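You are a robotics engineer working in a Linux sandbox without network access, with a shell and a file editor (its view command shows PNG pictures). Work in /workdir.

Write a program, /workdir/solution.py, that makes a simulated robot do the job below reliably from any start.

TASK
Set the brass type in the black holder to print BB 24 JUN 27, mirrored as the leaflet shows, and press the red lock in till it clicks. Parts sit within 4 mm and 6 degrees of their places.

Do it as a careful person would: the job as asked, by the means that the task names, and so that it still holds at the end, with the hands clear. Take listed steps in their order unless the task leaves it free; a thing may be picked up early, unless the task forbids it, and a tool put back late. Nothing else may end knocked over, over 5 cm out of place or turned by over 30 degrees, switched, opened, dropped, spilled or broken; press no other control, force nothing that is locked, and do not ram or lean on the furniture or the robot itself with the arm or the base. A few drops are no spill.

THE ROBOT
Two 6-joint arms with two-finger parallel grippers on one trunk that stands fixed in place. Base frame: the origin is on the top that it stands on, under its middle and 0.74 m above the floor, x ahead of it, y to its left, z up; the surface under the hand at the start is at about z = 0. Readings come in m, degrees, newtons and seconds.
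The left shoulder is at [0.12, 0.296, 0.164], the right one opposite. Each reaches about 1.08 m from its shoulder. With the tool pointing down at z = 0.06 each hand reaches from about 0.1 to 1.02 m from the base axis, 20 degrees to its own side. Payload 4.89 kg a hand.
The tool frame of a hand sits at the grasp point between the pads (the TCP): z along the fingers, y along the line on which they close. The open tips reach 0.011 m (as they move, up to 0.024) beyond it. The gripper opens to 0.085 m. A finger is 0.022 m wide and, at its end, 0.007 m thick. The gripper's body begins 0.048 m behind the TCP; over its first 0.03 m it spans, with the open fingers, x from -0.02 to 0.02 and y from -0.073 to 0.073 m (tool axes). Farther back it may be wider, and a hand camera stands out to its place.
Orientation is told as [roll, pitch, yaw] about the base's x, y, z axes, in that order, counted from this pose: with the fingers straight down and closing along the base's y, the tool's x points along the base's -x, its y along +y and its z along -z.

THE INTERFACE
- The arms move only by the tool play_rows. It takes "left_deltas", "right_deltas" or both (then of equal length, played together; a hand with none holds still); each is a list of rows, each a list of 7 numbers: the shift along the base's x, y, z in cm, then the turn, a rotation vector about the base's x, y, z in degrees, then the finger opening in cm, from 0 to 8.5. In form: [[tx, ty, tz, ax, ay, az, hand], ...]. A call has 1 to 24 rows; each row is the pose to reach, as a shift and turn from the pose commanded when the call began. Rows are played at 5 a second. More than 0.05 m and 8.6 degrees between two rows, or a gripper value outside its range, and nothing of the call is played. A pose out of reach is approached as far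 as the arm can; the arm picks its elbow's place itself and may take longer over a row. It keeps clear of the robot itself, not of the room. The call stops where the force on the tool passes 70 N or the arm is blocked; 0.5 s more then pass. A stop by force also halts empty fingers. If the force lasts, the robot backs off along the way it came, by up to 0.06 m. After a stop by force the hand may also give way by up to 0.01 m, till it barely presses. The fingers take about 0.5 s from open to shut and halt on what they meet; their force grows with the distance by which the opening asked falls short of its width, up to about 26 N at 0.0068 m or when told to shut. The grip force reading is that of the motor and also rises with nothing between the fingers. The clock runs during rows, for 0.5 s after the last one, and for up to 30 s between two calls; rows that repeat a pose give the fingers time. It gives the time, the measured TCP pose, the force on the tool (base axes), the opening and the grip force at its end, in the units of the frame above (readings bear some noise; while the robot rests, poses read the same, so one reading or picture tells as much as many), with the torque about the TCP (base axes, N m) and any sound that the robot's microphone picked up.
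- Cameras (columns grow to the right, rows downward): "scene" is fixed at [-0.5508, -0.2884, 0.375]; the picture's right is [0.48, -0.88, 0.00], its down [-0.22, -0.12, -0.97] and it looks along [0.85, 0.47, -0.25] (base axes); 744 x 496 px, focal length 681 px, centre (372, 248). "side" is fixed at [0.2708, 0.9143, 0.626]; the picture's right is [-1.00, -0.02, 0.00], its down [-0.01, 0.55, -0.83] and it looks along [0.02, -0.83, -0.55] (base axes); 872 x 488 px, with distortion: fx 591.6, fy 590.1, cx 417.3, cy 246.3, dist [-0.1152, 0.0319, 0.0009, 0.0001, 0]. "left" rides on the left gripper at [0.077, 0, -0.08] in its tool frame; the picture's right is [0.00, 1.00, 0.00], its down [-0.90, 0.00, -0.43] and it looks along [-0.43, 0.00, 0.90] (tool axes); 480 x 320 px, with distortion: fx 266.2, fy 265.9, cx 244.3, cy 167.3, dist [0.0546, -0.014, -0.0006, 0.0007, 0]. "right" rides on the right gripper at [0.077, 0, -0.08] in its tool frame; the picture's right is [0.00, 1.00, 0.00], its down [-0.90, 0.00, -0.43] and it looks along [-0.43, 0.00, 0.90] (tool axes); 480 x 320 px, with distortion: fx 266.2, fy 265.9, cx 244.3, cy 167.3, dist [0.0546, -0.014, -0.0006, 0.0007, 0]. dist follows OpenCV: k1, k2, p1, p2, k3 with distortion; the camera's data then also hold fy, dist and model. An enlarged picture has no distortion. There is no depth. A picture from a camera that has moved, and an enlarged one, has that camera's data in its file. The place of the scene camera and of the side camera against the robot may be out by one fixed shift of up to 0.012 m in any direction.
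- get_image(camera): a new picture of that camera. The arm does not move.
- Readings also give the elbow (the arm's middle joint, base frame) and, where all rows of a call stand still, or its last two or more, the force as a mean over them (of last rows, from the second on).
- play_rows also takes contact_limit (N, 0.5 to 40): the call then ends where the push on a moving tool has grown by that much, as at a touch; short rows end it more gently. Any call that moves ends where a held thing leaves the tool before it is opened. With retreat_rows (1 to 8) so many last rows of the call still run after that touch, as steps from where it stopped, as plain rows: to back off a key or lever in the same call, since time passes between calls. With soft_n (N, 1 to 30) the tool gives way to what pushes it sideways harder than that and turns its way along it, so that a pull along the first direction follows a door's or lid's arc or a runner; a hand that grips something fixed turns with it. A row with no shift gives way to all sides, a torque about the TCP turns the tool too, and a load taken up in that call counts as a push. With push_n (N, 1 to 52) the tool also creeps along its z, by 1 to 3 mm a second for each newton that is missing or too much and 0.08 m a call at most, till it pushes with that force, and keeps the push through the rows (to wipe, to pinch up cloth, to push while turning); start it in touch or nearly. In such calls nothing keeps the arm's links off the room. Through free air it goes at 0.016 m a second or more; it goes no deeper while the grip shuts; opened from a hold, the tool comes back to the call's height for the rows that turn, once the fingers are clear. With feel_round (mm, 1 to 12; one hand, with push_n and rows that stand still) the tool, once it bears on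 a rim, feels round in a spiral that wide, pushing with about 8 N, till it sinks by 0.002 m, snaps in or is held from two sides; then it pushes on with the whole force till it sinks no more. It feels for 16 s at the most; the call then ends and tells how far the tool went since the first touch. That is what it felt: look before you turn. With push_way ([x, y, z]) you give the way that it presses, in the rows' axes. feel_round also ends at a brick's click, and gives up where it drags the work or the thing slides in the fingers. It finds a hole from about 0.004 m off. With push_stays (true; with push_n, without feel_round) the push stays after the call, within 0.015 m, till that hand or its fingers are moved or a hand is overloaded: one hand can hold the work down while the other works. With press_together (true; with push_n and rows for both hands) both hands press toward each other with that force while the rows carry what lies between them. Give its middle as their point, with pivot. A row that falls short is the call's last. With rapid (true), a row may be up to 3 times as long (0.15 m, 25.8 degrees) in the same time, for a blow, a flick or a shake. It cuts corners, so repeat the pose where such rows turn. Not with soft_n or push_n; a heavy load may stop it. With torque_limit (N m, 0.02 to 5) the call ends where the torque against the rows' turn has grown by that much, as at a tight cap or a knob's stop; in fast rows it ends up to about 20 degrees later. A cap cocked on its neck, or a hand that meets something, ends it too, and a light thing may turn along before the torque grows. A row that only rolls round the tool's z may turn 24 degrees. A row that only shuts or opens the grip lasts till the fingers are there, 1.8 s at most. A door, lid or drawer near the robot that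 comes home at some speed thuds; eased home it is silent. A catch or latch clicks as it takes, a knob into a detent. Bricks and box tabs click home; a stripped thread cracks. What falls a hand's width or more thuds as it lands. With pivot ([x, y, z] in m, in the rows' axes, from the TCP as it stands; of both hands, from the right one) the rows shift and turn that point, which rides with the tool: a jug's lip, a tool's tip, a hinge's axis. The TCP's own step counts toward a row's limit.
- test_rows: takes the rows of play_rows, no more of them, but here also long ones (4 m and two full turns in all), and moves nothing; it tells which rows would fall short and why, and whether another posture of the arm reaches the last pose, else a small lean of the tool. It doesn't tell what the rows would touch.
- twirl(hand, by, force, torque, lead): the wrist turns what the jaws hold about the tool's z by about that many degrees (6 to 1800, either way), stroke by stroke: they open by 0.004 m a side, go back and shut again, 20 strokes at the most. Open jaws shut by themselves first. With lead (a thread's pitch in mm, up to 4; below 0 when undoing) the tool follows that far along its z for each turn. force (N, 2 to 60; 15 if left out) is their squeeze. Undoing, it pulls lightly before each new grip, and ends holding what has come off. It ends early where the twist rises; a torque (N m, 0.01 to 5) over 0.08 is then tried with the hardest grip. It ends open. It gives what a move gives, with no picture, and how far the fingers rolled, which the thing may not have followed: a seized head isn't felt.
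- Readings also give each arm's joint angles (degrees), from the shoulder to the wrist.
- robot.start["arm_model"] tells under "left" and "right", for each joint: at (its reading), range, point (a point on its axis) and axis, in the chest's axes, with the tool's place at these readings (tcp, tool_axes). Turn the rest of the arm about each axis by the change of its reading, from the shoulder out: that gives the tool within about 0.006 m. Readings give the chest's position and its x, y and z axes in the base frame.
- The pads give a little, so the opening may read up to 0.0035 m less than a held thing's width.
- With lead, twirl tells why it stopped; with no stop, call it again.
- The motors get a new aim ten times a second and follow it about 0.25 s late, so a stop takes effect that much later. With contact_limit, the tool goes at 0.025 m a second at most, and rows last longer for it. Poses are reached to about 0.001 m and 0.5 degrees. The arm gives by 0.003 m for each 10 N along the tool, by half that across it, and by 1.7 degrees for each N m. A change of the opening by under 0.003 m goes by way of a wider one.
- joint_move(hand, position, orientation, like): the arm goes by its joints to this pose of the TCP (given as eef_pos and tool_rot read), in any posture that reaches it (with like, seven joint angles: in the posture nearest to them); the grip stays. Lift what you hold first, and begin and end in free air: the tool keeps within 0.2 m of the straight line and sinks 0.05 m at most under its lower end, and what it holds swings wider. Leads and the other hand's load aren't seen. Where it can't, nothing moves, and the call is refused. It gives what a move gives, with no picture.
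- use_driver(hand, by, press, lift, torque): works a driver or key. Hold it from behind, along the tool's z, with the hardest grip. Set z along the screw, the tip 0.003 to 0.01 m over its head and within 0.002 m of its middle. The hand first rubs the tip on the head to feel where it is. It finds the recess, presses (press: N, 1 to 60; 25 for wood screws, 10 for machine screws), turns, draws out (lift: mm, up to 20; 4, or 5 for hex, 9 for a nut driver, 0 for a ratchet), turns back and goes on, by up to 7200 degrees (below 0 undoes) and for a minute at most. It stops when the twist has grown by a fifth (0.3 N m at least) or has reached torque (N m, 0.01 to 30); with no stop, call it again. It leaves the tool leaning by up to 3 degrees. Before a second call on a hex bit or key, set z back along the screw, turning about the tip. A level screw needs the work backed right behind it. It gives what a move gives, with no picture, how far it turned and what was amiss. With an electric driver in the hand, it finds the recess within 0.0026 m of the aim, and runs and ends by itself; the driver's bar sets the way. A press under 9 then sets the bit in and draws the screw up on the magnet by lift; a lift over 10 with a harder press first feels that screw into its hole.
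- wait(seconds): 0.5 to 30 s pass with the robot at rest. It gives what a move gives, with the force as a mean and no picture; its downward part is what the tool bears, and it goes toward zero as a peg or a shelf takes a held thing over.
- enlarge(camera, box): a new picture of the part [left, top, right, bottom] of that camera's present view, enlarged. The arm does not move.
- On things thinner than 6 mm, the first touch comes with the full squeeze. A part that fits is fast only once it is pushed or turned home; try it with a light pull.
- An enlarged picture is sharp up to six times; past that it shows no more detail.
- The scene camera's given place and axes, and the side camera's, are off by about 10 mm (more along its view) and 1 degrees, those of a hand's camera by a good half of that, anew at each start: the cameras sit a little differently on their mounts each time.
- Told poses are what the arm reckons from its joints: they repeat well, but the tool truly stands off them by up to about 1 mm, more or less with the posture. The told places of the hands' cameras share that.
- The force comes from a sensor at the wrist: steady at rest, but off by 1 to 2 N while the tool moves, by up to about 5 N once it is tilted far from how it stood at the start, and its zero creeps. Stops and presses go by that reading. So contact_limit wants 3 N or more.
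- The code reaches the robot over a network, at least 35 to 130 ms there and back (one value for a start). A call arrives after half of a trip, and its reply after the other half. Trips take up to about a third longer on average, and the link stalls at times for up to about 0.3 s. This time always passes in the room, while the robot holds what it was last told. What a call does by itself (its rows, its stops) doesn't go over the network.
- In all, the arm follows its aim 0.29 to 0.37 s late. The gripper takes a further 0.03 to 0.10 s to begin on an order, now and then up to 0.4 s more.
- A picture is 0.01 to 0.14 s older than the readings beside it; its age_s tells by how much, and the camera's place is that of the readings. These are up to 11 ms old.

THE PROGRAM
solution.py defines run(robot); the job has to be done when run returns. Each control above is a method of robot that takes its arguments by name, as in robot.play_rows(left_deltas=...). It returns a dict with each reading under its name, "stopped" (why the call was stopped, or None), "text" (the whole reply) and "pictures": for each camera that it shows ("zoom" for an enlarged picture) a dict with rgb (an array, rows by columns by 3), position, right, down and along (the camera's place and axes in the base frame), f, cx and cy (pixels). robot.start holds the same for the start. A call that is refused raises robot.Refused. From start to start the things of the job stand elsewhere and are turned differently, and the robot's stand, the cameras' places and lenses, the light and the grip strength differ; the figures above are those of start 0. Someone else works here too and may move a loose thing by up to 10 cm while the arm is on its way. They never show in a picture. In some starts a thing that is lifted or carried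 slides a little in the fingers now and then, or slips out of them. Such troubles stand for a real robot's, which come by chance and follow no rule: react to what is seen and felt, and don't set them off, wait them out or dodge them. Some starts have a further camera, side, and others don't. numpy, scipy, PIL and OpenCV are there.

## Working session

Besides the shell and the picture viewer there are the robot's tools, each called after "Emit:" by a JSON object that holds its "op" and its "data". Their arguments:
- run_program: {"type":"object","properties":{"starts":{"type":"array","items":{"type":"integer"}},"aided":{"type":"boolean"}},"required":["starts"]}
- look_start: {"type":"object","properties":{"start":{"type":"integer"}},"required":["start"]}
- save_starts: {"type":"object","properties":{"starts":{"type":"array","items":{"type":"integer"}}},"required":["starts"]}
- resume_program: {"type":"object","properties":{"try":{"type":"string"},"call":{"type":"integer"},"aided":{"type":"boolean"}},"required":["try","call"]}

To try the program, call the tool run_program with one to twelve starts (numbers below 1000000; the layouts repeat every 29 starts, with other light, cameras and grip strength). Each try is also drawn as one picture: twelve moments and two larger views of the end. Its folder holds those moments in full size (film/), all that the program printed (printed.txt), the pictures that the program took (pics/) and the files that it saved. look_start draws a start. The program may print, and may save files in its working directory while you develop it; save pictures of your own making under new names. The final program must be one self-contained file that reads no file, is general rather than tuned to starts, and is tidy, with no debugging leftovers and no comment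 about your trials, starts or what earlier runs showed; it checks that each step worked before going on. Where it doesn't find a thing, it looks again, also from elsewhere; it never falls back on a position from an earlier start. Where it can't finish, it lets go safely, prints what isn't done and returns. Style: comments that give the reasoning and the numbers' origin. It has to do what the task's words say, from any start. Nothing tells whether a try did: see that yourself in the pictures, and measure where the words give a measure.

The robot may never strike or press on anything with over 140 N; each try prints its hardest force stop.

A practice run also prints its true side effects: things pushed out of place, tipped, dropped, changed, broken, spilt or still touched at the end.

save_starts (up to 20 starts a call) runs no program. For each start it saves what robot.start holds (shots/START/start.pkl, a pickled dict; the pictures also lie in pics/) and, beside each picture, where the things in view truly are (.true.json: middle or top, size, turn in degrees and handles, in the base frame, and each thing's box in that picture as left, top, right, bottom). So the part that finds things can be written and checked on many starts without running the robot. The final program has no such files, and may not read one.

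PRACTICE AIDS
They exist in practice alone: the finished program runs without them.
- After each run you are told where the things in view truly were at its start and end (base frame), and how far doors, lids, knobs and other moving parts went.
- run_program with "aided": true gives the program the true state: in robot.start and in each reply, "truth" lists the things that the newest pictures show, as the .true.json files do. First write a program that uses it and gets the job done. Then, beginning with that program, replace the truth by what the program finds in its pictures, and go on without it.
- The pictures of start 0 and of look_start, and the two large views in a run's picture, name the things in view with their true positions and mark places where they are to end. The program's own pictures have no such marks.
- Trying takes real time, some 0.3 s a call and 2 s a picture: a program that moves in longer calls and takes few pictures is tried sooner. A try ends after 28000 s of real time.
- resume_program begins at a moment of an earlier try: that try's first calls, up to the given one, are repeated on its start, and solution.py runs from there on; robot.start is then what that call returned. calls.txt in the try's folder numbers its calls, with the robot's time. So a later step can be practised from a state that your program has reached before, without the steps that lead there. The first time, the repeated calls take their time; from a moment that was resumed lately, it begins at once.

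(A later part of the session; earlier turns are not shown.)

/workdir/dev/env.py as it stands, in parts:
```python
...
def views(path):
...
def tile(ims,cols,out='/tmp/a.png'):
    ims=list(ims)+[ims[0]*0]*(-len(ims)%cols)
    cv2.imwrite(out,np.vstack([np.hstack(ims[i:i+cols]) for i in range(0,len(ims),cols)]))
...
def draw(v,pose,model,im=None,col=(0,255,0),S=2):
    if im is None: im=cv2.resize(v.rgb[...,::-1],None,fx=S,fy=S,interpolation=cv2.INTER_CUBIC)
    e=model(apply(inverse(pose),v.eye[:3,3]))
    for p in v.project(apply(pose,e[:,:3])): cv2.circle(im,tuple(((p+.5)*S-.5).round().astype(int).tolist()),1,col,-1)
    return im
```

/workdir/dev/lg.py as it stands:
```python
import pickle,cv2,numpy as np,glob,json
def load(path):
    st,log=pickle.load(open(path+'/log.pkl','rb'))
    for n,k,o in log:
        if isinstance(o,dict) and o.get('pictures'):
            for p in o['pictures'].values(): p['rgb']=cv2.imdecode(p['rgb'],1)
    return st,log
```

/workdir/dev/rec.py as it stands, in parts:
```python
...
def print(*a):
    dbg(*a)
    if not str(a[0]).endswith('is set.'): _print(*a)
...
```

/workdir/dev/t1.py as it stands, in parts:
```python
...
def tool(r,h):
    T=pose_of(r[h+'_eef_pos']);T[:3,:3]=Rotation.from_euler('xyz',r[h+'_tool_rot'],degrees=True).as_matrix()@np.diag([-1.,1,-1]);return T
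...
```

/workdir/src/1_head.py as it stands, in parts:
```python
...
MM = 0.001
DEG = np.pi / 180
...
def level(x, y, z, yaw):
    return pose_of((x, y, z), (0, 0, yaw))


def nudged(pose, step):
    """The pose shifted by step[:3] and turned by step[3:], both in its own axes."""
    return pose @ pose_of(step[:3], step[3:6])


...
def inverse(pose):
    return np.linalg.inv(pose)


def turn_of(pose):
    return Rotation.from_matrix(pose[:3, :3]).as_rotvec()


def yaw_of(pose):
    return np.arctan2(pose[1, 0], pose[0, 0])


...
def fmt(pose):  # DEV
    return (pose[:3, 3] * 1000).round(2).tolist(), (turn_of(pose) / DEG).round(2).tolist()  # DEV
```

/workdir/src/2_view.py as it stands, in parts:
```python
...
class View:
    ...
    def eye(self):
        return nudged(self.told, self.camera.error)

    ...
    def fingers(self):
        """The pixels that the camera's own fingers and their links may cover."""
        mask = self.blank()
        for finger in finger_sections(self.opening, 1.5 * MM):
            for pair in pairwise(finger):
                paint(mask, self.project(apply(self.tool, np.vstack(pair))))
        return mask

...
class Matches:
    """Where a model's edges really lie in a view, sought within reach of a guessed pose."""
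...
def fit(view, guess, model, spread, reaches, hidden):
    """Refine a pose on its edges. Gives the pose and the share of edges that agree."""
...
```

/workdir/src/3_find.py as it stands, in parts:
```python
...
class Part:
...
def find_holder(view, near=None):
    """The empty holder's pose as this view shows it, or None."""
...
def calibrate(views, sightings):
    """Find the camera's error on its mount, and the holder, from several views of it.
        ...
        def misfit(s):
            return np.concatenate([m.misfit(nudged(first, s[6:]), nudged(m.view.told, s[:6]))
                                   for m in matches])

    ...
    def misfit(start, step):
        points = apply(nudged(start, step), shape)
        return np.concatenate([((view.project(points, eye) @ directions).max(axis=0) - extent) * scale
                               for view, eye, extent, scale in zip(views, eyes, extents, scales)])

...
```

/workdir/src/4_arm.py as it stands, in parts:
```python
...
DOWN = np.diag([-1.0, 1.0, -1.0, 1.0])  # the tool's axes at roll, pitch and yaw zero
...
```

```bash
cd /workdir; cat src/6_job.py
```

```text
# ---------------------------------------------------------------------------------------
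# Getting about and looking
# ---------------------------------------------------------------------------------------

# Poses to search the table from, as x, y to the arm's own side, pitch in degrees. The first
# three take in that arm's half; the others see past the fingers, the leaflet and the mast.
OUTLOOKS = [(0.32, 0.16, 30), (0.38, 0.27, 0), (0.34, 0.02, 5),
            (0.40, 0.36, 32), (0.28, 0.02, 32), (0.52, 0.42, 0), (0.52, 0.22, 10), (0.42, 0.10, 20)]


class Explorer:
    """The two arms as carriers of cameras. One is at work while the other is parked."""

    def __init__(self, robot):
        self.arms = [Arm(robot, "right"), Arm(robot, "left")]
        self.bench = Bench()

    def try_to_go(self, goal):
        way = self.bench.route(self.arm, goal)
        if way is not None:
            self.arm.move(*way)
        return way is not None

    def go(self, goal):
        if not self.try_to_go(goal):
            raise Trouble(f"there is no clear way for the {self.arm.name} hand")

    def use(self, arm):
        if arm is not self.arm:
            self.go(self.arm.parking)
            self.arm = arm
            if arm.holder is not None:
                self.bench.holder = arm.holder

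    def arms_for(self, point):
        """Both arms, the one on the point's side first; near the middle, the one at work."""
        return sorted(self.arms, key=lambda arm: -arm.side * point[1] - 0.2 * (arm is self.arm))

    def prepare(self):
        """Calibrate each hand's camera and let it search its half of the table."""
        for arm in self.arms:
            arm.move(above(arm.aim, HIGH))
        self.arms[1].move(self.arms[1].parking)
        for arm in self.arms:
            self.use(arm)
            self.find_fixtures()
            for x, y, pitch in OUTLOOKS[:3]:
                if self.try_to_go(tool_at((x, y * arm.side, HIGH), 0, pitch * DEG)):
                    self.scan()

    def find_fixtures(self):
        """Find the holder and the leaflet, and calibrate this hand's camera on the holder."""
        arm, bench = self.arm, self.bench
        for x, y in [(0.30, 0), (0.30, 0.1), (0.24, -0.1), (0.38, -0.1), (0.36, 0.2)]:
            overviews = []
            for pitch in (-15, 12):
                arm.move(above(arm.aim, HIGH), tool_at((x, y * arm.side, HIGH + 0.02), 0, pitch * DEG))
                overviews.append(arm.look())
            holder = find_holder(overviews[-1])
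            leaflet = find_leaflet(overviews) if bench.leaflet is None else bench.leaflet
            if holder is None or leaflet is None:
                continue
            bench.holder, bench.leaflet = holder, leaflet
            if self.calibrate_camera():
                # With the camera's true place the same pictures tell the leaflet's better.
                better = find_leaflet(overviews)
                bench.leaflet = leaflet if better is None else better
                dbg("leaflet", fmt(bench.leaflet @ pose_of((0, 0.1015, 0))))  # DEV
                return
        raise Lost("the holder or the leaflet was not found")

    def facing_holder(self, yaw, distance):
        """A pose in which the holder shows 10 degrees above the picture's middle, clear of the fingers."""
        tool = tool_at((0, 0, 0), yaw)
        eye = tool @ self.arm.camera.mount @ pose_of(turn=(10 * DEG, 0, 0))
        return pose_of(self.bench.holder[:3, 3] - apply(eye, (0, 0, distance))) @ tool

    def calibrate_camera(self):
        """Three yaws tell a camera's shift from the holder's, two distances its tilt."""
        arm, bench = self.arm, self.bench
        plate = apply(bench.holder, outline(PLATE + [[-0.02], [0.02]], PLATE_TOP))
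        views, sightings = [], []
        for yaw, distance in [(0, 0.34), (0, 0.22), (80, 0.32), (80, 0.43), (-80, 0.43), (-80, 0.32)]:
            if self.try_to_go(self.facing_holder(yaw * DEG, distance)):
                view = arm.look(plate)
                sighting = find_holder(view, bench.holder)
                if sighting is not None:
                    views.append(view)
                    sightings.append(sighting)
        dbg("calibration views", len(views))  # DEV
        if len(views) < 4:
            return False
        holder, agreement = calibrate(views, sightings)
        dbg("calibrated", arm.name, round(agreement, 2), fmt(holder), fmt(nudged(np.eye(4), arm.camera.error)))  # DEV
        if agreement < 0.8:
            arm.camera.error = np.zeros(6)
            return False
        bench.holder = arm.holder = holder
        return True

    def scan(self):
        """Note the bare table, and read each patch of brass or red that is not yet known.

        Gives the patches that stay unread, each as whether it is red and its place.
        """
        arm, bench, unread = self.arm, self.bench, []
        wide = arm.look()
        bench.bare |= wide.flatten(bare_table(wide) & (1 - bench.hidden(wide, [])), *MAP)
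        for red in (False, True):
            mask = tint(wide, LOCK if red else SLUGS[0])

            def unknown():
                return mask & (1 - widened(wide, bench.explained(wide, bench.parts), 3 * MM))

            while patches := blobs(wide, unknown()):
                points, blob = patches[0]
                spot = points.mean(axis=0)
                # What lies farther off or is larger than this is none of the job's parts.
                if -0.1 < spot[0] < 0.75 and abs(spot[1]) < 0.6 and np.ptp(points, axis=0).max() < 0.2:
                    self.read(np.vstack([points + corner for corner in corners([0.06, 0.06, 0])]), red)
                    unread += [(red, rest.mean(axis=0)) for rest, _ in blobs(wide, unknown() & blob)]
                mask &= 1 - blob
        dbg("  unread", [(red, (spot[:2] / MM).round().tolist()) for red, spot in unread])  # DEV
        return unread

    def read(self, points, red):
        """Note the upright parts in a picture enlarged round these points."""
        bench, view = self.bench, self.arm.look(points)
        if red:
            hidden = bench.explained(view, [part for part in bench.parts if part.kind != LOCK])
            found = find_lock(view, points.mean(axis=0), hidden, bench)
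        else:
            found = find_slugs(view, bench.hidden(view, bench.placed), bench)
        for part in found:
            bench.note(part)
            dbg("  found", part.kind, fmt(part.pose))  # DEV

    def examine(self, spot, red):
        """Look at an unread patch from all round, and note it if it is a missing part."""
        bench, views = self.bench, []
        around = spot + corners([0.09, 0.09, 0.05])
        # The spot lies between the open fingers, 7 cm beyond their tips. With the camera
        # leaning down it is seen at 45 degrees; near the robot only other leans are in reach.
        stances = [(azimuth, -15, 0) for azimuth in range(-150, 180, 60)]
        stances += product(range(-135, 180, 45), [35], [0, 90, -90, 180])
        for arm in self.arms_for(spot):
            self.use(arm)
            arm.set_grip(WIDE)
            for azimuth, lean, spin in stances:
                tool = (level(*spot, arm.heading(pose_of(spot)) + azimuth * DEG)
                        @ tool_at((0, 0, 0), 0, lean * DEG) @ level(0, 0, 0, spin * DEG)
                        @ pose_of((0.02, 0, -0.08)))
                sight = (tool @ arm.camera.mount)[:3, 3] - spot
                if all(view.sight(spot) @ sight < np.cos(38 * DEG) * np.linalg.norm(sight) for view in views):
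                    if self.try_to_go(tool):
                        views.append(arm.look(around))
            if len(views) >= 3:
                break
        if not red:
            for view in views:
                for part in find_slugs(view, bench.hidden(view, bench.parts), bench):
                    bench.note(part)
        hidden = [bench.explained(view, bench.parts) for view in views]
        REC.note("examine", spot, red, len(views), snapshot(bench))  # DEV
        fits = [find_fallen(views, hidden, kind, spot) for kind in bench.missing if (kind == LOCK) == red]
        if any(fits):
            bench.note(min(filter(None, fits), key=lambda result: result[0])[1])
            dbg("  fallen", bench.loose[-1].kind, fmt(bench.loose[-1].pose), bench.loose[-1].pose[:3, 2].round(2))  # DEV

    def outlooks(self):
        """Take a camera to one place after another: first near where it is, then everywhere."""
        self.arm.set_grip(WIDE)
        here = self.arm.aim[:2, 3]
        for height in (0.22, HIGH):
            yield self.try_to_go(tool_at((*here, height), self.arm.coordinates(self.arm.aim)[3]))
        for places, arm in product((OUTLOOKS[:3], OUTLOOKS[3:]), self.arms_for(here)):
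            self.use(arm)
            arm.set_grip(WIDE)
            for x, y, pitch in places:
                yield self.try_to_go(tool_at((x, y * arm.side, HIGH), 0, pitch * DEG))

    def search(self):
        """Find all the missing parts. What was moved or fell may also be in the way."""
        bench, examined = self.bench, []
        dbg("search", bench.missing)  # DEV
        for _ in filter(None, self.outlooks()):
            for red, spot in self.scan():
                wanted = any((kind == LOCK) == red for kind in bench.missing)
                # A second try is made, since the place may have been judged badly from afar.
                if wanted and sum(np.linalg.norm(spot - other) < 0.03 for other in examined) < 2:
                    examined.append(spot)
                    self.examine(spot, red)
            if not bench.missing:
                return
        raise Lost(f"{' and '.join(bench.missing)} could not be found")

    def see(self, kind, guess, spread=None, reach=8 * MM):
        """A part's pose, from a new picture of where it should be; or None."""
        view = self.arm.look(apply(guess, corners(SIZE[kind] + 2 * reach)))
        return refind(view, kind, guess, lying(guess) if spread is None else spread, reach, self.bench)


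# ---------------------------------------------------------------------------------------
# The job
# ---------------------------------------------------------------------------------------

# The pocket is 4.6 mm longer than the row. Gaps of 0.3 mm leave the lock 2.8 mm to go in.
GAP = 0.3 * MM
PLACES = [sum(SIZE[kind][0] + GAP for kind in ROW[:index + 1]) - SIZE[ROW[index]][0] / 2 - POCKET[0]
          for index in range(len(ROW))]
PLACES[-1] = POCKET[0] - 0.8 * MM - SIZE[LOCK][0] / 2   # its catch holds it near the end wall

# Between the pads a part can only slide, and turn about the line on which they close.
HELD = [5 * MM, MM, 5 * MM, 0.5 * DEG, 8 * DEG, 0.5 * DEG]
# One view tells height badly, so a set part is taken to be on the floor. If it stood
# on the rim, it would then seem over 5 mm out of place.
SEATED = [4 * MM, 4 * MM, 0.3 * MM, 0.3 * DEG, 0.3 * DEG, 5 * DEG]


class Typesetter(Explorer):
    def __init__(self, robot):
        super().__init__(robot)
        self.blocked = []      # tool poses at which a grip has failed
        self.taken_at = None   # the tool pose at which the held part was taken
        self.locked = False

    # ----- Taking a part and putting it down -----

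    def options(self, arm, part):
        """The grips for which there is room, each with its tool pose; the best first."""
        ranked = []
        for grip in grips(part):
            tool = part.pose @ grip.tool
            room = self.bench.room(arm, [above(tool), tool], grip.opening, part)
            turn = abs(arm.coordinates(tool)[3] - arm.heading(tool))
            failures = sum(np.all(np.less(between(tool, other), (0.01, 10 * DEG))) for other in self.blocked)
            # Saving a regrip counts most, then room, a small lean and a small turn.
            cost = 5 * grip.regrips + 6 * failures - 150 * min(room, 6 * MM) + grip.lean + 0.1 * turn
            if room > MM:
                ranked.append((cost, grip, tool))
        return [option[1:] for option in sorted(ranked, key=lambda option: option[0])]

    def approach(self, part):
        """Bring a hand above the part, opened for the best grip that is in reach; gives that."""
        for arm in self.arms_for(part.pose[:3, 3]):
            self.use(arm)
            for grip, tool in self.options(arm, part):
                before, arm.grip = arm.grip, grip.opening   # the fingers go there on the way
                way = self.bench.route(arm, above(tool), then=[tool])
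                if way is not None:
                    dbg("pick", part.kind, arm.name, grip.regrips, round(grip.lean / DEG), grip.width, len(way))  # DEV
                    arm.move(*way)
                    return grip
                arm.grip = before
        raise Lost(f"{part.kind} is out of reach")

    def confirm(self, part):
        """Look at a loose part again, and forget it if it is gone. Someone may move it."""
        pose = self.see(part.kind, part.pose)
        if pose is None:
            self.bench.loose.remove(part)
            raise Trouble(f"{part.kind} is no longer where it was seen")
        part.pose = pose

    def pick(self, part):
        """Take the part and lift it. Says whether the grip is fit for the pocket."""
        grip = self.approach(part)
        arm = self.arm
        self.confirm(part)
        arm.move(above(part.pose @ grip.tool))
        arm.feel(part.pose @ grip.tool, 4 * MM)
        self.confirm(part)
        tool = part.pose @ grip.tool
        shift, turn = between(tool, arm.pose)
        dbg("  beside", fmt(inverse(tool) @ arm.pose), "z", (apply(part.pose, corners(SIZE[part.kind]))[:, 2].min() / MM).round(1))  # DEV
        if shift > 5 * MM or turn > 8 * DEG:
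            self.blocked.append(tool)
            raise Trouble(f"the fingers did not come down beside {part.kind}")
        if shift > MM:
            arm.feel(tool, MM)
        arm.set_grip(0.0)
        if abs(arm.opening - grip.width) > 3.5 * MM:   # by that much the pads may give
            self.blocked.append(tool)
            raise Trouble(f"the fingers closed on {arm.opening / MM:.0f} mm, not on {part.kind}")
        # The pads square the part and centre it between them.
        offset = (inverse(arm.pose) @ tool)[:3, 3] * [1, 0, 1]
        self.bench.loose.remove(part)
        arm.load, self.taken_at = Part(part.kind, pose_of(offset) @ inverse(grip.tool)), arm.aim
        arm.move(above(arm.aim))
        return grip.regrips == 0

    def release(self):
        """Open just clear of the part and rise."""
        arm = self.arm
        arm.load = None
        arm.set_grip(arm.opening + 8 * MM)
        arm.move(raised(arm.aim, 0.02), above(arm.aim))

    def put_down(self, tool):
        """From above this tool pose, lower the held part till it stands, and let go."""
        if self.arm.feel(raised(tool, 8 * MM), 4 * MM):
            self.arm.feel(raised(tool, -5 * MM), MM)
        dbg("  stands", fmt(inverse(tool) @ self.arm.pose), self.arm.force)  # DEV
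        self.release()

    def set_aside(self):
        """Put the held part on the bare table, as upright as can be and turned for its next grip."""
        arm, bench, load = self.arm, self.bench, self.arm.load
        face = face_down(inverse(load.pose))
        height = np.abs(face[2, :3]) @ SIZE[load.kind] / 2
        for spot in bench.free_spots(arm.aim)[:80]:
            poses = [level(*spot[:2], height, yaw) @ face for yaw in np.arange(0, 360, 30) * DEG]
            poses.sort(key=lambda pose: abs(arm.coordinates(pose @ inverse(load.pose))[3]
                                            - arm.coordinates(arm.aim)[3]))
            for pose in poses:
                tool = pose @ inverse(load.pose)
                if bench.room(arm, [above(tool), tool], arm.opening + 8 * MM) < 2 * MM:
                    continue
                grip, again = next(iter(self.options(arm, Part(load.kind, pose))), (None, None))
                if grip is None or grip.regrips > rolls_needed(face):
                    continue
                way = bench.route(arm, above(tool), then=[tool, above(tool), above(again), again])
                if way is not None:
                    dbg("aside", fmt(pose), len(way))  # DEV
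                    arm.move(*way)
                    self.put_down(tool)
                    bench.note(Part(load.kind, pose))
                    return
        raise Lost(f"there is no free place to put {load.kind} down")

    # ----- Setting a part -----

    def seat(self, index, holder):
        return holder @ pose_of((PLACES[index], 0, FLOOR + SIZE[ROW[index]][2] / 2))

    def check_place(self):
        """Look at the row's next place, and count its part as set if it sits there."""
        bench, index = self.bench, len(self.bench.placed)
        kind, seat = ROW[index], self.seat(index, bench.holder)
        pose = self.see(kind, seat, SEATED)
        if pose is None:
            return False
        dbg("  at", kind, fmt(inverse(seat) @ pose), REC.t)  # DEV
        bench.note(Part(kind, pose))
        shift, turn = between(seat, pose)
        if shift > 3.2 * MM or turn > 4.5 * DEG:   # well within the 4 mm and 6 degrees allowed
            return False
        bench.placed.append(bench.loose.pop())
        return True

    def check_row(self):
        """Look over the row. From the first part that is out of place on, it counts as loose."""
        bench = self.bench
        self.arm.set_grip(WIDE)
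        self.go(self.facing_holder(yaw_of(bench.holder) + np.pi / 2, 0.22))
        bench.loose, bench.placed = bench.parts, []
        for _ in ROW if self.locked else ROW[:-1]:
            if not self.check_place():
                break

    def measure(self):
        """Look at the held part and at the holder from one pose; gives the holder's pose.

        The arm's and the camera's own errors are then the same in both, and drop out.
        """
        arm, bench, load = self.arm, self.bench, self.arm.load
        held = Part(load.kind, self.see(load.kind, arm.pose @ load.pose, HELD, 10 * MM))
        if held.pose is None:
            raise Trouble(f"{load.kind} is not seen in the fingers as it was taken")
        load.pose = inverse(arm.pose) @ held.pose
        view = arm.look(apply(bench.holder, outline(PLATE, PLATE_TOP)))
        REC.note("holder", bench.holder, bench.leaflet, [(p.kind, p.pose) for p in bench.parts + [held]])  # DEV
        holder, agreement = fit(view, bench.holder, holder_edges, [MM, MM, 0.3 * MM, 1e-3, 1e-3, 3e-3],
                                [2 * MM, 1.2 * MM, 0.8 * MM], bench.hidden(view, bench.parts + [held]))
        dbg("  holder", round(agreement, 2), fmt(inverse(bench.holder) @ holder), "held", fmt(load.pose @ DOWN))  # DEV
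        return holder if agreement > 0.5 else bench.holder

    def lower(self, seat):
        """Lower the held part into the pocket. Says whether it reached the floor.

        The pocket is only 1.5 mm wider than a part. One that touches the rim is lifted
        and tried a little to each side, so that nothing is dragged.
        """
        arm, load = self.arm, self.arm.load
        # A slug goes in 2 mm clear of the one before. The lock has to ride in on its wedge.
        lead, force = (0, 8) if load.kind == LOCK else (2 * MM, 4)
        for across in np.array([0, -0.7, 0.7, -1.4, 1.4]) * MM:
            entry = seat @ pose_of((lead, across, 0)) @ inverse(load.pose)
            if across == 0:
                arm.move(above(entry))
            if not arm.feel(raised(entry, RIM - FLOOR + 3 * MM), 4 * MM):
                return False
            arm.feel(raised(entry, -2 * MM), 1.2 * MM, force)
            dbg("  down", fmt(inverse(seat) @ arm.pose @ load.pose), arm.force, bool(arm.reading["stopped"]))  # DEV
            if (arm.pose - entry)[2, 3] < 5 * MM:   # on the rim it would be 10 mm
                return True
        return False

    def insert(self):
        """Set the held part into the next place of the row."""
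        arm, bench, load, index = self.arm, self.bench, self.arm.load, len(self.bench.placed)
        arm.heard_click = False
        for _ in range(2):
            self.go(above(self.seat(index, bench.holder) @ inverse(load.pose)))
            seat = self.seat(index, self.measure())
            home = seat @ inverse(load.pose)
            if bench.room(arm, [above(home), home], arm.opening, *bench.placed[-1:]) < 0:
                raise Trouble(f"{load.kind} has slid too far in the fingers")
            if self.lower(seat):
                break
        else:
            raise Trouble(f"{load.kind} does not go into the pocket")
        if load.kind != LOCK:   # slide it along the floor, up to the one before
            arm.feel(raised(home, (arm.aim - home)[2, 3]), 0.8 * MM, force=6)
            dbg("  slid", fmt(inverse(seat) @ arm.pose @ load.pose), arm.force, bool(arm.reading["stopped"]))  # DEV
        self.release()
        if load.kind == LOCK:
            self.press_lock(seat)
        elif not self.check_place():
            raise Trouble(f"{load.kind} does not sit in its place")

    def press_lock(self, seat):
        """Press on the lock with the shut fingertips, harder step by step, till it clicks."""
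        arm = self.arm
        top = apply(seat, (0, 0, SIZE[LOCK][2] / 2 + tip_reach(0)))
        tool = tool_at(top, arm.coordinates(arm.aim)[3])
        if not arm.heard_click:
            arm.set_grip(0.0)
            arm.move(above(tool))
            arm.feel(raised(tool, 5 * MM), 3 * MM)
        for force in (12, 22, 32, 40):
            if not arm.heard_click:   # the arm gives by 0.3 mm a newton
                arm.feel(raised(tool, -3 * MM - 0.4 * MM * force), MM, force)
                dbg("  press", force, fmt(inverse(tool) @ arm.pose), arm.force, bool(arm.reading["stopped"]))  # DEV
        self.locked = arm.heard_click
        arm.move(above(tool))
        if not self.locked:
            raise Trouble("the lock did not click")

    # ----- The whole -----

    def come_clear(self):
        """After trouble: rise with an empty hand; what it still holds is put on the table."""
        arm = self.arm
        if not arm.load and arm.grip == 0:
            arm.set_grip(arm.opening + 8 * MM)
        arm.move(above(arm.aim))
        if arm.load:
            self.set_aside()

    def strays(self):
        """The loose parts in the holder, from its plain end to its marks."""
        along = {part: self.bench.in_holder(part.pose[:3, 3]) for part in self.bench.loose}
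        return sorted((part for part in along if along[part] is not None), key=along.get)

    def advance(self):
        """Move one part: out of the holder, into a better pose, or into its place."""
        bench = self.bench
        if len(bench.placed) == len(ROW) - 1:   # once locked, nothing can be put right
            self.check_row()
        kind, strays = ROW[len(bench.placed)], self.strays()
        if strays:   # the holder is cleared from the open end, where the fingers have room
            part = strays[-1]
        else:
            part = min((part for part in bench.loose if part.kind == kind),
                       key=lambda part: between(part.pose, self.arm.aim)[0])
        if self.pick(part) and part.kind == kind and not self.strays():
            self.insert()
        else:
            self.set_aside()

    def set_row(self):
        bench, troubled = self.bench, False
        for _ in range(60):   # a row takes seven steps, and a fallen part up to five more
            try:
                if troubled:
                    self.come_clear()
                if self.locked:
                    return self.check_row()
                if bench.missing:
                    self.search()
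                    if bench.placed or self.strays():   # what fell may have struck the row
                        self.check_row()
                troubled = False
                self.advance()
            except Trouble as trouble:
                print(f"Trying again: {trouble}.")
                troubled = True
        raise Lost("too many steps have failed")

    def withdraw(self):
        """Put back what is still held, and take the hand away."""
        arm = self.arm
        if arm.load:
            self.go(above(self.taken_at))
            self.put_down(self.taken_at)
        self.come_clear()
        if arm.holder is not None:
            self.go(arm.parking)

    def report(self):
        unset = ROW[len(self.bench.placed):]
        if not unset:
            print("The holder prints BB 24 JUN 27 and the lock has clicked.")
        elif self.locked:
            print(f"Not done: the lock has clicked, but {unset[0]} is not seen in its place.")
        else:
            print(f"Not done: still to be set are {', '.join(unset)}.")


def run(robot):
    typesetter = Typesetter(robot)
    failures = (Lost, Trouble, robot.Refused)
    try:
        typesetter.prepare()
        typesetter.set_row()
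    except failures as reason:
        print(f"Giving up: {reason}.")
    try:
        typesetter.withdraw()
    except failures as reason:
        print(f"The hand could not withdraw: {reason}.")
    typesetter.report()
```

```bash
cd /workdir; cat dev/rec.py dev/env.py dev/c12.py dev/c13.py dev/ed.py dev/calls.py dev/show.py dev/rf.py; ls runs | tail -30
```

```text
# ---- development only: record all calls ----
import pickle as _pk, time as _tm, traceback as _tb
_dbg=[]; _print=print
def dbg(*a): _dbg.append(f'[{len(REC.log)}] '+' '.join(map(str,a)))
def print(*a):
    dbg(*a)
    if not str(a[0]).endswith('is set.'): _print(*a)
def snapshot(b): return b.holder,b.leaflet,[(p.kind,p.pose) for p in b.loose],[(p.kind,p.pose) for p in b.placed]
class _Rec:
    def __init__(s, r): s._r=r; s.start=r.start; s.Refused=r.Refused; s.log=[]; s.notes=[]; s.t=0.
    def note(s,*a): s.notes.append((len(s.log),)+a)
    def __getattr__(s, n):
        f=getattr(s._r,n)
        def g(**k):
            try: out=f(**k)
            except s._r.Refused as e:
                print('REFUSED',n,e); s.log.append((n,k,('refused',str(e)))); raise
            o=dict(out)
            if o.get('pictures'):
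                o['pictures']={c:dict(p,rgb=cv2.imencode('.png',p['rgb'])[1]) for c,p in o['pictures'].items()}
            s.log.append((n,k,o)); s.t=out.get('time',s.t)
            if n=='play_rows' and 'heard' in out['text']: dbg([l for l in out['text'].split('\n') if 'heard' in l])
            return out
        return g
_run=run
def run(robot):
    global REC
    REC=r=_Rec(robot); t=_tm.process_time()
    if not {'left','right'}<=set(r.start.get('pictures') or ()):
        r.start=dict(r.start,arm_model={h:{'point':[[0.06,y,0]]} for h,y in (('left',.42),('right',-.42))},
                     pictures={h:robot.get_image(camera=h)['pictures'][h] for h in ('left','right')})
    try: _run(r)
    except Exception: dbg(_tb.format_exc()); _print(_tb.format_exc()[-260:])
    finally:
        st=dict(r.start); st['pictures']={k:v for k,v in st['pictures'].items() if k in('left','right')}
        open('dev.txt','w').write('\n'.join(_dbg)+'\n')
        _pk.dump(r.notes,open('notes.pkl','wb'))
        _pk.dump((st,r.log),open('log.pkl','wb')); print('calls',len(r.log),'cpu',round(_tm.process_time()-t,1),'time',r.t)
import sys,glob,pickle,time
sys.path.insert(0,'/workdir/dev');sys.path.insert(0,'/workdir')
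exec(''.join(open(f).read() for f in sorted(glob.glob('/workdir/src/*.py'))))
from lg import load
dbg=lambda *a:None
snapshot=lambda b:None
def unsnap(s):
    b=Bench();b.holder,b.leaflet=s[:2];b.loose=[Part(*p) for p in s[2]];b.placed=[Part(*p) for p in s[3]];return b
class REC:
    note=lambda *a:None
short={'best before':'BB','four':'4','seven':'7','two':'2','three':'3','five':'5','june':'JUN','july':'JUL','january':'JAN','type lock':'lock'}
def nm(t):
    n=t['name'].replace(' type slug','').replace('figure ','');return short.get(n,n)
def views(path):
    st,log=load(path);last=st
    tool=lambda r,h:tool_at(r[h+'_eef_pos'],*(np.array(r[h+'_tool_rot'])*DEG)[::-1])
    cams={h:Camera(st['pictures'][h],tool(st,h)) for h in('left','right')};V=[]
    for i,(n,k,o) in enumerate(log):
        if not isinstance(o,dict):continue
        if 'left_opening' in o:last=o
        if n=='enlarge':
            h=k['camera'];p=o['pictures']['zoom'];wide=k['box'][2]-k['box'][0]>479
            if wide:cams[h].learn_colour_cast(p['rgb'])
            v=View(p,cams[h],last[h+'_opening']);v.hand=h;v.truth=o.get('truth');v.call=i+1;v.wide=wide;V.append(v)
    return V
def tile(ims,cols,out='/tmp/a.png'):
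    ims=list(ims)+[ims[0]*0]*(-len(ims)%cols)
    cv2.imwrite(out,np.vstack([np.hstack(ims[i:i+cols]) for i in range(0,len(ims),cols)]))
def things(v):
    T=v.truth;return T['things'] if isinstance(T,dict) else T
def alltruth(V):
    return list({(t['name'],tuple(t['centre'])):t for v in V for t in things(v)}.values())
import re,ast
def cviews(run):
    """views with calibrated cameras; also holder per hand"""
    path='/workdir/runs/'+run;V=views(path);H={}
    for l in open(path+'/dev.txt'):
        m=re.match(r'\[\d+\] calibrated (\w+) [\d.]+ (\(.*?\)) (\(.*\))',l)
        if m:
            h,e=ast.literal_eval(m[2]),ast.literal_eval(m[3]);H[m[1]]=pose_of(np.array(h[0])*MM,np.array(h[1])*DEG)
            for v in V:
                if v.hand==m[1]:v.camera.error=np.r_[np.array(e[0])*MM,np.array(e[1])*DEG]
    return {v.call:v for v in V},H
def draw(v,pose,model,im=None,col=(0,255,0),S=2):
    if im is None: im=cv2.resize(v.rgb[...,::-1],None,fx=S,fy=S,interpolation=cv2.INTER_CUBIC)
    e=model(apply(inverse(pose),v.eye[:3,3]))
    for p in v.project(apply(pose,e[:,:3])): cv2.circle(im,tuple(((p+.5)*S-.5).round().astype(int).tolist()),1,col,-1)
    return im
import env
from env import *
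for path in sorted(glob.glob('/workdir/runs/02[35]_start*')):
  run=path.split('/')[-1]
  V=views(path)
  for hand in('right','left'):
    end=[int(re.match(r'\[(\d+)',l)[1]) for l in open(f'{path}/dev.txt') if 'calibrated '+hand in l]
    if not end:continue
    W=[v for v in V if v.hand==hand and v.call<=end[0]]
    keep=[];f0=env.fit
    def spy(*a): r=f0(*a);keep.append(round(r[1],2));return r
    env.fit=spy
    h0=find_holder(W[1]);vs=W[2:]
    if h0 is None:print(run,hand,'NO OVERVIEW',keep);env.fit=f0;continue
    S=[find_holder(v,h0) for v in vs];env.fit=f0
    vs,S=zip(*[(v,s) for v,s in zip(vs,S) if s is not None])
    h,a=calibrate(vs,S);print(run,hand,len(vs),round(a,2),fmt(h)[0][:2],fmt(h)[1][2],fmt(nudged(np.eye(4),vs[0].camera.error)),np.reshape(keep,(-1,7))[:,5:].max(1).tolist(),np.reshape(keep,(-1,7))[:,5:].min(1).max())
import env
from env import *
ims=[]
for run,hand,i in [('023_start0','right',1),('023_start0','left',2),('025_start11','right',2),('025_start11','right',5),('025_start8','left',1),('025_start9','left',2)]:
    V=views('/workdir/runs/'+run)
    W=[v for v in V if v.hand==hand]
    keep=[];f0=env.fit
    def spy(*a): r=f0(*a);keep.append((a[1],)+r);return r
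    env.fit=spy
    h0=find_holder(W[1])
    if i>=0:keep.clear();find_holder(W[2+i],h0)
    env.fit=f0;v=W[2+i]
    print(run,[(fmt(k[1]),round(k[2],2)) for k in keep],fmt(keep[0][0]))
    im=draw(v,keep[0][0],block_edges,S=1.3,col=(255,0,0));im=draw(v,keep[0][1],block_edges,im,S=1.3);ims.append(im)
tile(ims,3)
def sub(f,a,b):
    f='/workdir/'+f;s=open(f).read();assert s.count(a)==1,(f,a[:60],s.count(a));open(f,'w').write(s.replace(a,b))
import sys;sys.path.insert(0,'/workdir/dev')
from lg import load
import numpy as np
st,log=load(sys.argv[1]);a,b=int(sys.argv[2]),int(sys.argv[3])
for i,(n,k,o) in enumerate(log):
    if not a<=i+1<=b:continue
    if not isinstance(o,dict):print(i+1,n,o);continue
    if n=='play_rows':
        h='left' if 'left_deltas' in k else 'right';r=k[h+'_deltas']
        print(i+1,'play',h[0],len(r),np.round(r[-1],1).tolist(),{x:y for x,y in k.items() if 'deltas' not in x},'->',o[h+'_eef_pos'],o[h+'_tool_rot'],o[h+'_opening'],o[h+'_wrist_force'],'t',o['time'],(o['stopped'] or '')[:70],[l for l in o['text'].split('\n') if 'heard' in l] or '')
    elif n=='enlarge':print(i+1,n,k['camera'],np.round(k['box']).tolist())
    elif n=='test_rows':print(i+1,n,o['text'][:int(sys.argv[4]) if len(sys.argv)>4 else 60].replace('\n',' '))
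    else:print(i+1,n,k)
from env import *
ims=[]
for a in sys.argv[2:]:
    r,c=a.split(':');V={v.call:v for v in views('/workdir/runs/'+r)}
    for k in c.split(','):
        im=V[int(k)].rgb[...,::-1].copy();cv2.putText(im,r[4:]+':'+k,(4,14),0,.45,(255,0,0),1);ims.append(im)
tile(ims,int(sys.argv[1]))
import env
from env import *
ims=[];env.dbg=lambda *a:print(*a)
for a in sys.argv[2:]:
    r,c=a.split(':');V,H=cviews(r);N=pickle.load(open(f'/workdir/runs/{r}/notes.pkl','rb'))
    for k in map(int,c.split(',')):
        n=[n for n in N if n[0]==k and n[1]=='refind'][0];v=V[k]
        kind,guess,spread,reach,sn=n[2:]
        keep=[];fp=env.fit_part
        def spy(*a):
            keep.append(fp(*a));return keep[-1]
        env.fit_part=spy;refind(v,kind,guess,spread,reach,unsnap(sn));env.fit_part=fp
        ims.append(draw(v,keep[0][0] if keep else guess,partial(part_edges,kind),S=1.3))
tile(ims,int(sys.argv[1]))
013_start24
013_start28
013_start6
014_start0
015_start1
015_start2
015_start3
015_start4
015_start5
015_start6
016_start5
017_start5
018_start5
019_start5
020_start5
021_start5
022_start5
023_start0
023_start1
023_start3
023_start5
024_start5
025_start10
025_start11
025_start2
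025_start4
025_start6
025_start7
025_start8
025_start9
```

```bash
cd /workdir/dev; time python3 c12.py
```

```text
023_start0 right 5 0.99 [324.02, -0.37] -89.73 ([0.6, 4.32, -8.86], [0.33, -0.08, 0.35]) [0.86, 0.99, 1.0, 0.99, 0.99, 0.99, 0.72] 0.58
023_start0 left 6 0.94 [324.57, -0.24] -89.85 ([-5.5, -2.85, 0.01], [0.32, 0.18, -0.06]) [0.81, 0.95, 0.98, 0.94, 0.94, 0.94, 0.91] 0.59
023_start1 right 6 0.97 [274.89, -49.08] -89.88 ([3.38, -0.28, -11.21], [0.18, -0.54, 0.44]) [0.73, 1.0, 1.0, 0.99, 1.0, 0.98, 0.97] 0.65
023_start1 left 5 0.95 [273.65, -49.12] -90.06 ([-2.78, 2.88, 5.07], [-0.18, -0.63, -0.3]) [0.71, 0.98, 0.98, 0.97, 0.97, 0.95, 0.94] 0.62
023_start3 right 5 0.98 [325.8, 99.47] -89.79 ([-6.51, -1.71, -7.32], [-0.33, -0.51, -0.74]) [0.88, 1.0, 0.99, 0.7, 0.98, 0.98, 0.99] 0.62
023_start3 left 6 0.98 [325.44, 99.41] -90.32 ([-1.54, 2.41, -15.15], [-0.35, 0.64, 0.5]) [0.92, 0.99, 1.0, 0.99, 1.0, 0.97, 0.99] 0.6
023_start5 right 6 0.96 [324.55, 50.18] -89.82 ([2.5, -3.02, 0.02], [-0.0, 0.12, 0.2]) [0.85, 0.99, 0.99, 0.99, 0.99, 0.97, 0.96] 0.58
023_start5 left 6 0.98 [326.5, 48.63] -90.1 ([2.3, -3.04, 2.74], [-0.06, -0.24, -0.4]) [0.93, 0.99, 0.99, 0.98, 1.0, 0.98, 0.99] 0.56
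025_start10 right 6 0.98 [324.47, -100.37] -89.57 ([-1.3, -0.86, 5.42], [-1.09, 0.11, -0.38]) [0.93, 1.0, 1.0, 0.99, 0.98, 0.99, 0.99] 0.64
025_start10 left 6 0.98 [324.92, -101.25] -90.4 ([-7.14, -1.4, -4.56], [-0.18, -0.2, 0.14]) [0.93, 1.0, 1.0, 0.99, 0.99, 0.98, 0.97] 0.61
025_start11 right 6 0.83 [324.53, 100.63] -89.91 ([2.83, -5.34, 7.29], [-0.06, -0.07, 0.51]) [0.86, 1.0, 1.0, 0.97, 0.98, 0.95, 0.97] 0.62
025_start11 left 6 0.96 [323.69, 100.65] -90.69 ([3.39, -2.68, -2.28], [0.34, -0.43, 1.05]) [0.89, 0.99, 0.99, 0.99, 0.99, 0.94, 0.94] 0.64
025_start2 right 6 0.96 [324.33, 99.01] -89.55 ([0.69, -0.34, -2.48], [0.2, 0.85, -0.0]) [0.9, 1.0, 1.0, 0.96, 0.98, 0.97, 0.95] 0.57
025_start2 left 6 0.96 [325.78, 99.28] -89.78 ([10.12, -5.01, 2.19], [0.14, -0.3, 0.64]) [0.91, 0.99, 0.99, 1.0, 1.0, 0.99, 0.99] 0.58
025_start4 right 6 0.97 [325.53, -49.27] -90.31 ([2.49, 3.49, -2.68], [-0.38, -0.06, 0.58]) [0.77, 1.0, 1.0, 0.97, 0.98, 0.98, 0.95] 0.59
025_start4 left 5 0.93 [324.45, -49.73] -90.42 ([1.53, -4.47, 4.83], [0.06, -0.39, 0.91]) [0.76, 0.99, 1.0, 0.66, 0.95, 0.94, 0.91] 0.62
025_start6 right 6 0.98 [325.0, -100.56] -90.57 ([1.58, -4.33, 6.67], [0.16, -0.06, 0.74]) [0.91, 0.99, 0.99, 0.99, 0.99, 0.99, 0.97] 0.58
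025_start6 left 6 0.97 [325.79, -100.87] -90.45 ([3.58, -1.88, -7.75], [0.11, -0.62, 0.65]) [0.85, 0.99, 0.99, 0.97, 0.98, 0.97, 0.95] 0.56
025_start7 right 5 0.97 [325.52, -0.01] -89.81 ([-8.19, -1.31, -2.41], [0.28, -0.06, -0.44]) [0.77, 1.0, 1.0, 0.68, 0.97, 0.97, 0.97] 0.58
025_start7 left 6 0.96 [324.26, 0.85] -90.07 ([-1.02, 1.04, 8.66], [-0.32, -0.06, -0.39]) [0.82, 0.99, 1.0, 0.96, 0.98, 0.98, 0.95] 0.63
025_start8 right 6 0.99 [325.13, 101.11] -90.13 ([0.8, 1.46, 7.36], [-0.4, -0.7, 0.29]) [0.93, 1.0, 1.0, 1.0, 1.0, 1.0, 0.99] 0.67
025_start8 left 6 0.97 [324.11, 100.23] -90.2 ([-2.38, -10.21, 9.48], [0.52, -0.11, -0.12]) [0.92, 0.99, 0.99, 0.97, 1.0, 0.96, 0.96] 0.59
025_start9 right 5 0.97 [274.87, 1.17] -89.93 ([-3.09, 0.82, -0.85], [-0.06, 0.01, -0.58]) [0.74, 0.99, 0.99, 0.71, 0.98, 0.98, 0.97] 0.58
025_start9 left 5 0.76 [273.94, 2.45] -88.99 ([-5.22, 5.59, -1.42], [-0.33, 0.11, -1.75]) [0.76, 0.99, 0.99, 0.97, 0.98, 0.96, 0.95] 0.62
real	0m37.694s
user	0m37.933s
sys	0m1.066s
```

```bash
cd /workdir/dev; cat > c14.py <<'E'
import env
from env import *
ims=[]
for run,hand in [('025_start9','left'),('025_start11','right')]:
    path='/workdir/runs/'+run;V=views(path)
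    end=[int(re.match(r'\[(\d+)',l)[1]) for l in open(f'{path}/dev.txt') if 'calibrated '+hand in l]
    print([l for l in open(f'{path}/dev.txt') if 'calibrat' in l])
    W=[v for v in V if v.hand==hand and v.call<=end[0]]
    h0=find_holder(W[1]);vs=W[2:]
    S=[find_holder(v,h0) for v in vs]
    for v,s in zip(vs,S):print(v.call,fmt(v.tool@DOWN),s is not None and fmt(s))
    vs,S=zip(*[(v,s) for v,s in zip(vs,S) if s is not None])
    h,a=calibrate(vs,S);print(run,hand,len(vs),round(a,2),fmt(h),fmt(nudged(np.eye(4),vs[0].camera.error)))
    for v in vs:
        p,ag=fit(v,h,holder_edges,[0.015,0.015,0.015,0.02,0.02,0.05],[2*MM,1.5*MM,MM],v.fingers())
        m=Matches(v,h,holder_edges,1.5*MM,v.fingers())
        print(v.call,round(ag,2),fmt(inverse(h)@p),m.sought,len(m.found),np.percentile(np.abs(m.misfit(h))/MM,[50,75,90]).round(2))
        if run.endswith('9'):ims.append(draw(v,h,holder_edges,S=1.3))
tile(ims,3)
E
python3 c14.py
```

```text
['[25] calibration views 6\n', '[25] calibrated right 0.99 ([274.88, 1.16, 0.0], [-0.0, -0.0, -90.03]) ([-3.05, 0.8, -0.71], [-0.06, -0.01, -0.49])\n', '[68] calibration views 6\n', '[68] calibrated left 0.93 ([274.01, 2.27, 0.0], [0.0, 0.0, -89.79]) ([-3.63, 5.61, -1.35], [-0.34, -0.26, -1.03])\n']
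52 ([253.1, 10.4, 246.1], [0.18, 0.11, 0.11]) ([267.42, 8.55, -3.77], [0.56, 0.93, -90.57])
55 ([286.18, 10.65, 130.98], [0.16, 0.2, 0.09]) ([268.09, 6.43, -3.8], [0.46, 1.02, -90.58])
58 ([265.6, 8.25, 208.0], [-0.29, -0.31, 80.01]) False
61 ([260.52, -23.52, 323.52], [-0.07, -0.24, 79.88]) ([265.74, -2.69, -3.08], [-0.41, 0.92, -90.59])
65 ([259.7, 42.62, 323.14], [-0.13, 0.22, -79.86]) ([279.29, 10.24, -4.82], [0.63, -0.09, -90.6])
68 ([265.61, 11.58, 207.38], [0.25, 0.27, -80.13]) ([279.11, 8.86, -4.48], [0.6, -0.71, -90.6])
025_start9 left 5 0.76 ([273.94, 2.45, 0.0], [0.0, 0.0, -88.99]) ([-5.22, 5.59, -1.42], [-0.33, 0.11, -1.75])
52 0.99 ([0.25, -0.1, 0.46], [0.07, 0.31, 0.04]) 370 370 [0.08 0.21 0.4 ]
55 0.99 ([1.98, -0.06, 0.25], [-0.04, 0.3, 0.03]) 370 301 [0.07 0.16 0.6 ]
61 0.98 ([-0.23, 0.03, 1.56], [0.25, 0.36, 0.04]) 370 358 [0.15 0.27 0.68]
65 0.96 ([-0.37, -0.04, -0.49], [-0.07, 0.01, 0.02]) 370 367 [0.16 0.24 0.68]
68 0.96 ([0.31, 0.09, -0.37], [0.28, -0.4, 0.02]) 368 362 [0.16 0.29 0.4 ]
['[25] calibration views 6\n', '[25] calibrated right 0.96 ([324.54, 100.62, 0.0], [0.0, 0.0, -89.86]) ([2.82, -5.36, 7.32], [-0.06, -0.06, 0.46])\n', '[70] calibration views 6\n', '[70] calibrated left 0.98 ([323.69, 100.65, 0.0], [-0.0, -0.0, -90.65]) ([3.42, -2.71, -2.19], [0.34, -0.43, 1.0])\n']
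10 ([313.27, 98.0, 251.89], [-0.29, 0.21, 0.11]) ([326.06, 97.86, 8.84], [-0.33, -0.15, -89.46])
13 ([344.98, 97.45, 135.79], [-0.13, 0.06, 0.12]) ([326.05, 97.82, 8.48], [-0.28, -0.06, -89.43])
16 ([328.09, 96.0, 213.73], [0.38, -0.17, 80.02]) ([327.82, 101.19, 9.46], [-0.06, -0.17, -89.42])
19 ([322.2, 64.2, 329.07], [0.13, -0.0, 79.96]) ([327.39, 100.22, 8.87], [-0.36, -0.05, -89.46])
22 ([319.34, 133.45, 329.15], [-0.23, -0.21, -79.76]) ([321.5, 98.86, 8.8], [-0.64, 0.16, -89.49])
25 ([325.12, 101.1, 213.48], [-0.26, -0.11, -80.21]) ([321.95, 98.88, 8.98], [-0.36, 0.13, -89.43])
025_start11 right 6 0.83 ([324.53, 100.63, 0.0], [0.0, 0.0, -89.91]) ([2.83, -5.34, 7.29], [-0.06, -0.07, 0.51])
10 1.0 ([-0.12, 0.11, 0.04], [-0.08, -0.15, -0.04]) 370 370 [0.16 0.23 0.32]
13 1.0 ([-0.07, 0.01, -0.35], [-0.08, -0.07, -0.01]) 370 370 [0.09 0.19 0.31]
16 0.97 ([0.29, 0.16, 0.7], [-0.07, -0.09, -0.0]) 351 342 [0.2  0.3  0.48]
19 0.98 ([1.16, -0.3, 0.11], [-0.33, -0.17, -0.03]) 370 370 [0.24 0.53 1.18]
22 0.95 ([-0.04, -0.33, 0.01], [-0.36, -0.33, -0.07]) 370 359 [0.2  0.33 0.5 ]
25 0.97 ([-0.14, 0.07, 0.16], [-0.15, -0.18, -0.01]) 346 338 [0.13 0.22 0.35]
```

```bash
cd /workdir/dev; cat > c15.py <<'E'
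import env
from env import *
out=[]
for path in sorted(glob.glob('/workdir/runs/02[35]_start*')):
  run=path.split('/')[-1]
  V=views(path)
  for hand in('right','left'):
    end=[int(re.match(r'\[(\d+)',l)[1]) for l in open(f'{path}/dev.txt') if 'calibrated '+hand in l]
    if not end:continue
    W=[v for v in V if v.hand==hand and v.call<=end[0]]
    h0=find_holder(W[1]);vs=W[2:]
    S=[find_holder(v,h0) for v in vs]
    vs,S=zip(*[(v,s) for v,s in zip(vs,S) if s is not None])
    h,a=calibrate(vs,S)
    out.append((run,hand,[v.told for v in vs],S,h,vs[0].camera.error.copy()))
pickle.dump(out,open('/tmp/cal.pkl','wb'))
E
python3 c15.py
cat > c16.py <<'E'
from env import *
out=pickle.load(open('/tmp/cal.pkl','rb'))
def cal(tolds,S,lat,dep,tilt,yaw):
    first=level(*S[0][:2,3],0,yaw_of(S[0]))
    spread=np.array([0.012]*3+[1.2*DEG]*3+[0.02,0.02,0.5*MM,1e-3,1e-3,0.05])
    def mis(s):
        r=[]
        for t,p in zip(tolds,S):
            eye=nudged(t,s[:6]);h=nudged(first,s[6:]);seen=eye@inverse(t)@p
            r+=[eye[:3,:3].T@(seen-h)[:3,3]/[lat,lat,dep],turn_of(inverse(h)@seen)/[tilt,tilt,yaw]]
        return np.concatenate(r)
    res=least_squares(lambda u:np.r_[mis(u*spread),u],np.zeros(12))
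    s=res.x*spread
    return nudged(first,s[6:]),s[:6],mis(s).reshape(-1,6)*[lat,lat,dep,tilt,tilt,yaw]
def err(h):
    p=h[:3,3]/MM;return [p[0]-round(p[0]/25)*25,p[1]-round(p[1]/25)*25,yaw_of(h)/DEG+90]
print('old',np.sqrt(np.mean(np.square([err(o[4]) for o in out]),axis=0)))
for par in [(0.5*MM,1*MM,.4*DEG,.1*DEG),(0.5*MM,1*MM,.2*DEG,.1*DEG),(0.5*MM,1*MM,2*DEG,.1*DEG),(0.5*MM,.5*MM,.4*DEG,.1*DEG)]:
    R=[cal(o[2],o[3],*par) for o in out]
    print(np.sqrt(np.mean(np.square([err(r[0]) for r in R]),axis=0)),np.sqrt(np.mean(np.vstack([r[2] for r in R])**2,axis=0))/[MM,MM,MM,DEG,DEG,DEG],np.abs(np.vstack([r[2] for r in R])).max(0)/[MM,MM,MM,DEG,DEG,DEG])
R=[cal(o[2],o[3],0.5*MM,1*MM,.4*DEG,.1*DEG) for o in out]
for o,r in zip(out,R):print(o[0],o[1],len(o[2]),np.round(err(o[4]),2),np.round(err(r[0]),2),((r[1]-o[5])/[MM,MM,MM,DEG,DEG,DEG]).round(2))
E
python3 c16.py
```

```text
old [0.75171545 0.89859535 0.37165148]
[0.74207934 0.90083188 0.29668621] [0.17110603 0.20098666 0.40006337 0.23552426 0.25290302 0.01983069] [0.70718836 0.62724659 1.27089078 0.90672024 1.02312009 0.06029466]
[0.72705451 0.9010447  0.29606513] [0.17908266 0.25869243 0.40114523 0.20809433 0.20420277 0.01984753] [0.68206426 0.93541552 1.24597032 0.80738193 0.81409177 0.06049419]
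[0.75890844 0.89780749 0.39940241] [0.16062849 0.16484161 0.3971449  0.26850803 0.3244203  0.01992696] [0.72188735 0.4896047  1.29135505 1.02757725 1.26990278 0.06112899]
[0.74604079 0.8732189  0.26208311] [0.16665291 0.23984119 0.36643503 0.23646058 0.25281931 0.01983468] [0.64107033 0.77995783 1.16246412 0.89260542 1.02163996 0.06040638]
023_start0 right 5 [-0.98 -0.37  0.27] [-0.92 -0.31  0.26] [-0.39  0.4   0.19  0.05  0.07  0.03]
023_start0 left 6 [-0.43 -0.24  0.15] [-0.59  0.   -0.43] [ 0.13  1.04 -0.54  0.17 -0.08  0.54]
023_start1 right 6 [-0.11  0.92  0.12] [-0.11  0.93  0.1 ] [-0.47 -0.12  0.19 -0.01  0.08  0.04]
023_start1 left 5 [-1.35  0.88 -0.06] [-1.18  0.94 -0.03] [ 0.39  1.72  0.03  0.28 -0.05 -0.09]
023_start3 right 5 [ 0.8  -0.53  0.21] [ 0.77 -0.5  -0.12] [ 0.01 -0.22  0.17 -0.02 -0.05  0.33]
023_start3 left 6 [ 0.44 -0.59 -0.32] [ 0.46 -0.56 -0.06] [ 0.13  0.02  0.06 -0.    0.02 -0.27]
023_start5 right 6 [-0.45  0.18  0.18] [-0.52  0.17  0.33] [ 0.05  0.54 -0.3   0.09  0.02 -0.17]
023_start5 left 6 [ 1.5  -1.37 -0.1 ] [ 1.51 -1.32 -0.4 ] [-0.29  0.14 -0.09  0.02 -0.    0.32]
025_start10 right 6 [-0.53 -0.37  0.43] [-0.47 -0.35  0.13] [-0.2   0.61  0.06  0.1  -0.02  0.3 ]
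025_start10 left 6 [-0.08 -1.25 -0.4 ] [-0.01 -1.16 -0.36] [-0.3   0.62  0.04  0.08  0.06 -0.05]
025_start11 right 6 [-0.47  0.63  0.09] [-0.45  0.43  0.28] [-0.62 -0.21  0.12 -0.07  0.13 -0.17]
025_start11 left 6 [-1.31  0.65 -0.69] [-1.32  0.7  -0.46] [-0.29  0.71  0.04  0.11  0.1  -0.25]
025_start2 right 6 [-0.67 -0.99  0.45] [-0.71 -1.01  0.36] [-0.02  0.21 -0.25  0.02 -0.02  0.08]
025_start2 left 6 [ 0.78 -0.72  0.22] [ 0.79 -0.85  0.23] [-1.03  0.25  0.12  0.05  0.16  0.05]
025_start4 right 6 [ 0.53  0.73 -0.31] [ 0.55  0.75 -0.07] [-0.19  0.24 -0.19  0.02  0.08 -0.24]
025_start4 left 5 [-0.55  0.27 -0.42] [-0.53  0.32 -0.28] [-0.18  0.87 -0.22  0.12  0.06 -0.13]
025_start6 right 6 [-0.   -0.56 -0.57] [-0.01 -0.53 -0.1 ] [ 0.42 -0.19 -0.04 -0.04  0.02 -0.5 ]
025_start6 left 6 [ 0.79 -0.87 -0.45] [ 0.78 -0.82 -0.28] [-0.35  0.77 -0.5   0.09  0.09 -0.14]
025_start7 right 5 [ 0.52 -0.01  0.19] [ 0.45  0.07 -0.15] [ 0.32  0.13 -0.13  0.02 -0.1   0.31]
025_start7 left 6 [-0.74  0.85 -0.07] [-0.73  0.87 -0.35] [-0.11  0.41 -0.05  0.07 -0.03  0.27]
025_start8 right 6 [ 0.13  1.11 -0.13] [0.13 1.14 0.09] [-0.14 -0.1   0.06 -0.01  0.07 -0.21]
025_start8 left 6 [-0.89  0.23 -0.2 ] [-0.96  0.34 -0.38] [ 0.18  0.18 -0.21  0.04 -0.04  0.16]
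025_start9 right 5 [-0.13  1.17  0.07] [-0.11  1.26 -0.23] [ 0.56  0.16 -0.19  0.01 -0.13  0.26]
025_start9 left 5 [-1.06  2.45  1.01] [-1.05  2.46 -0.65] [ 3.82  0.64  0.27  0.14 -0.84  1.47]
```

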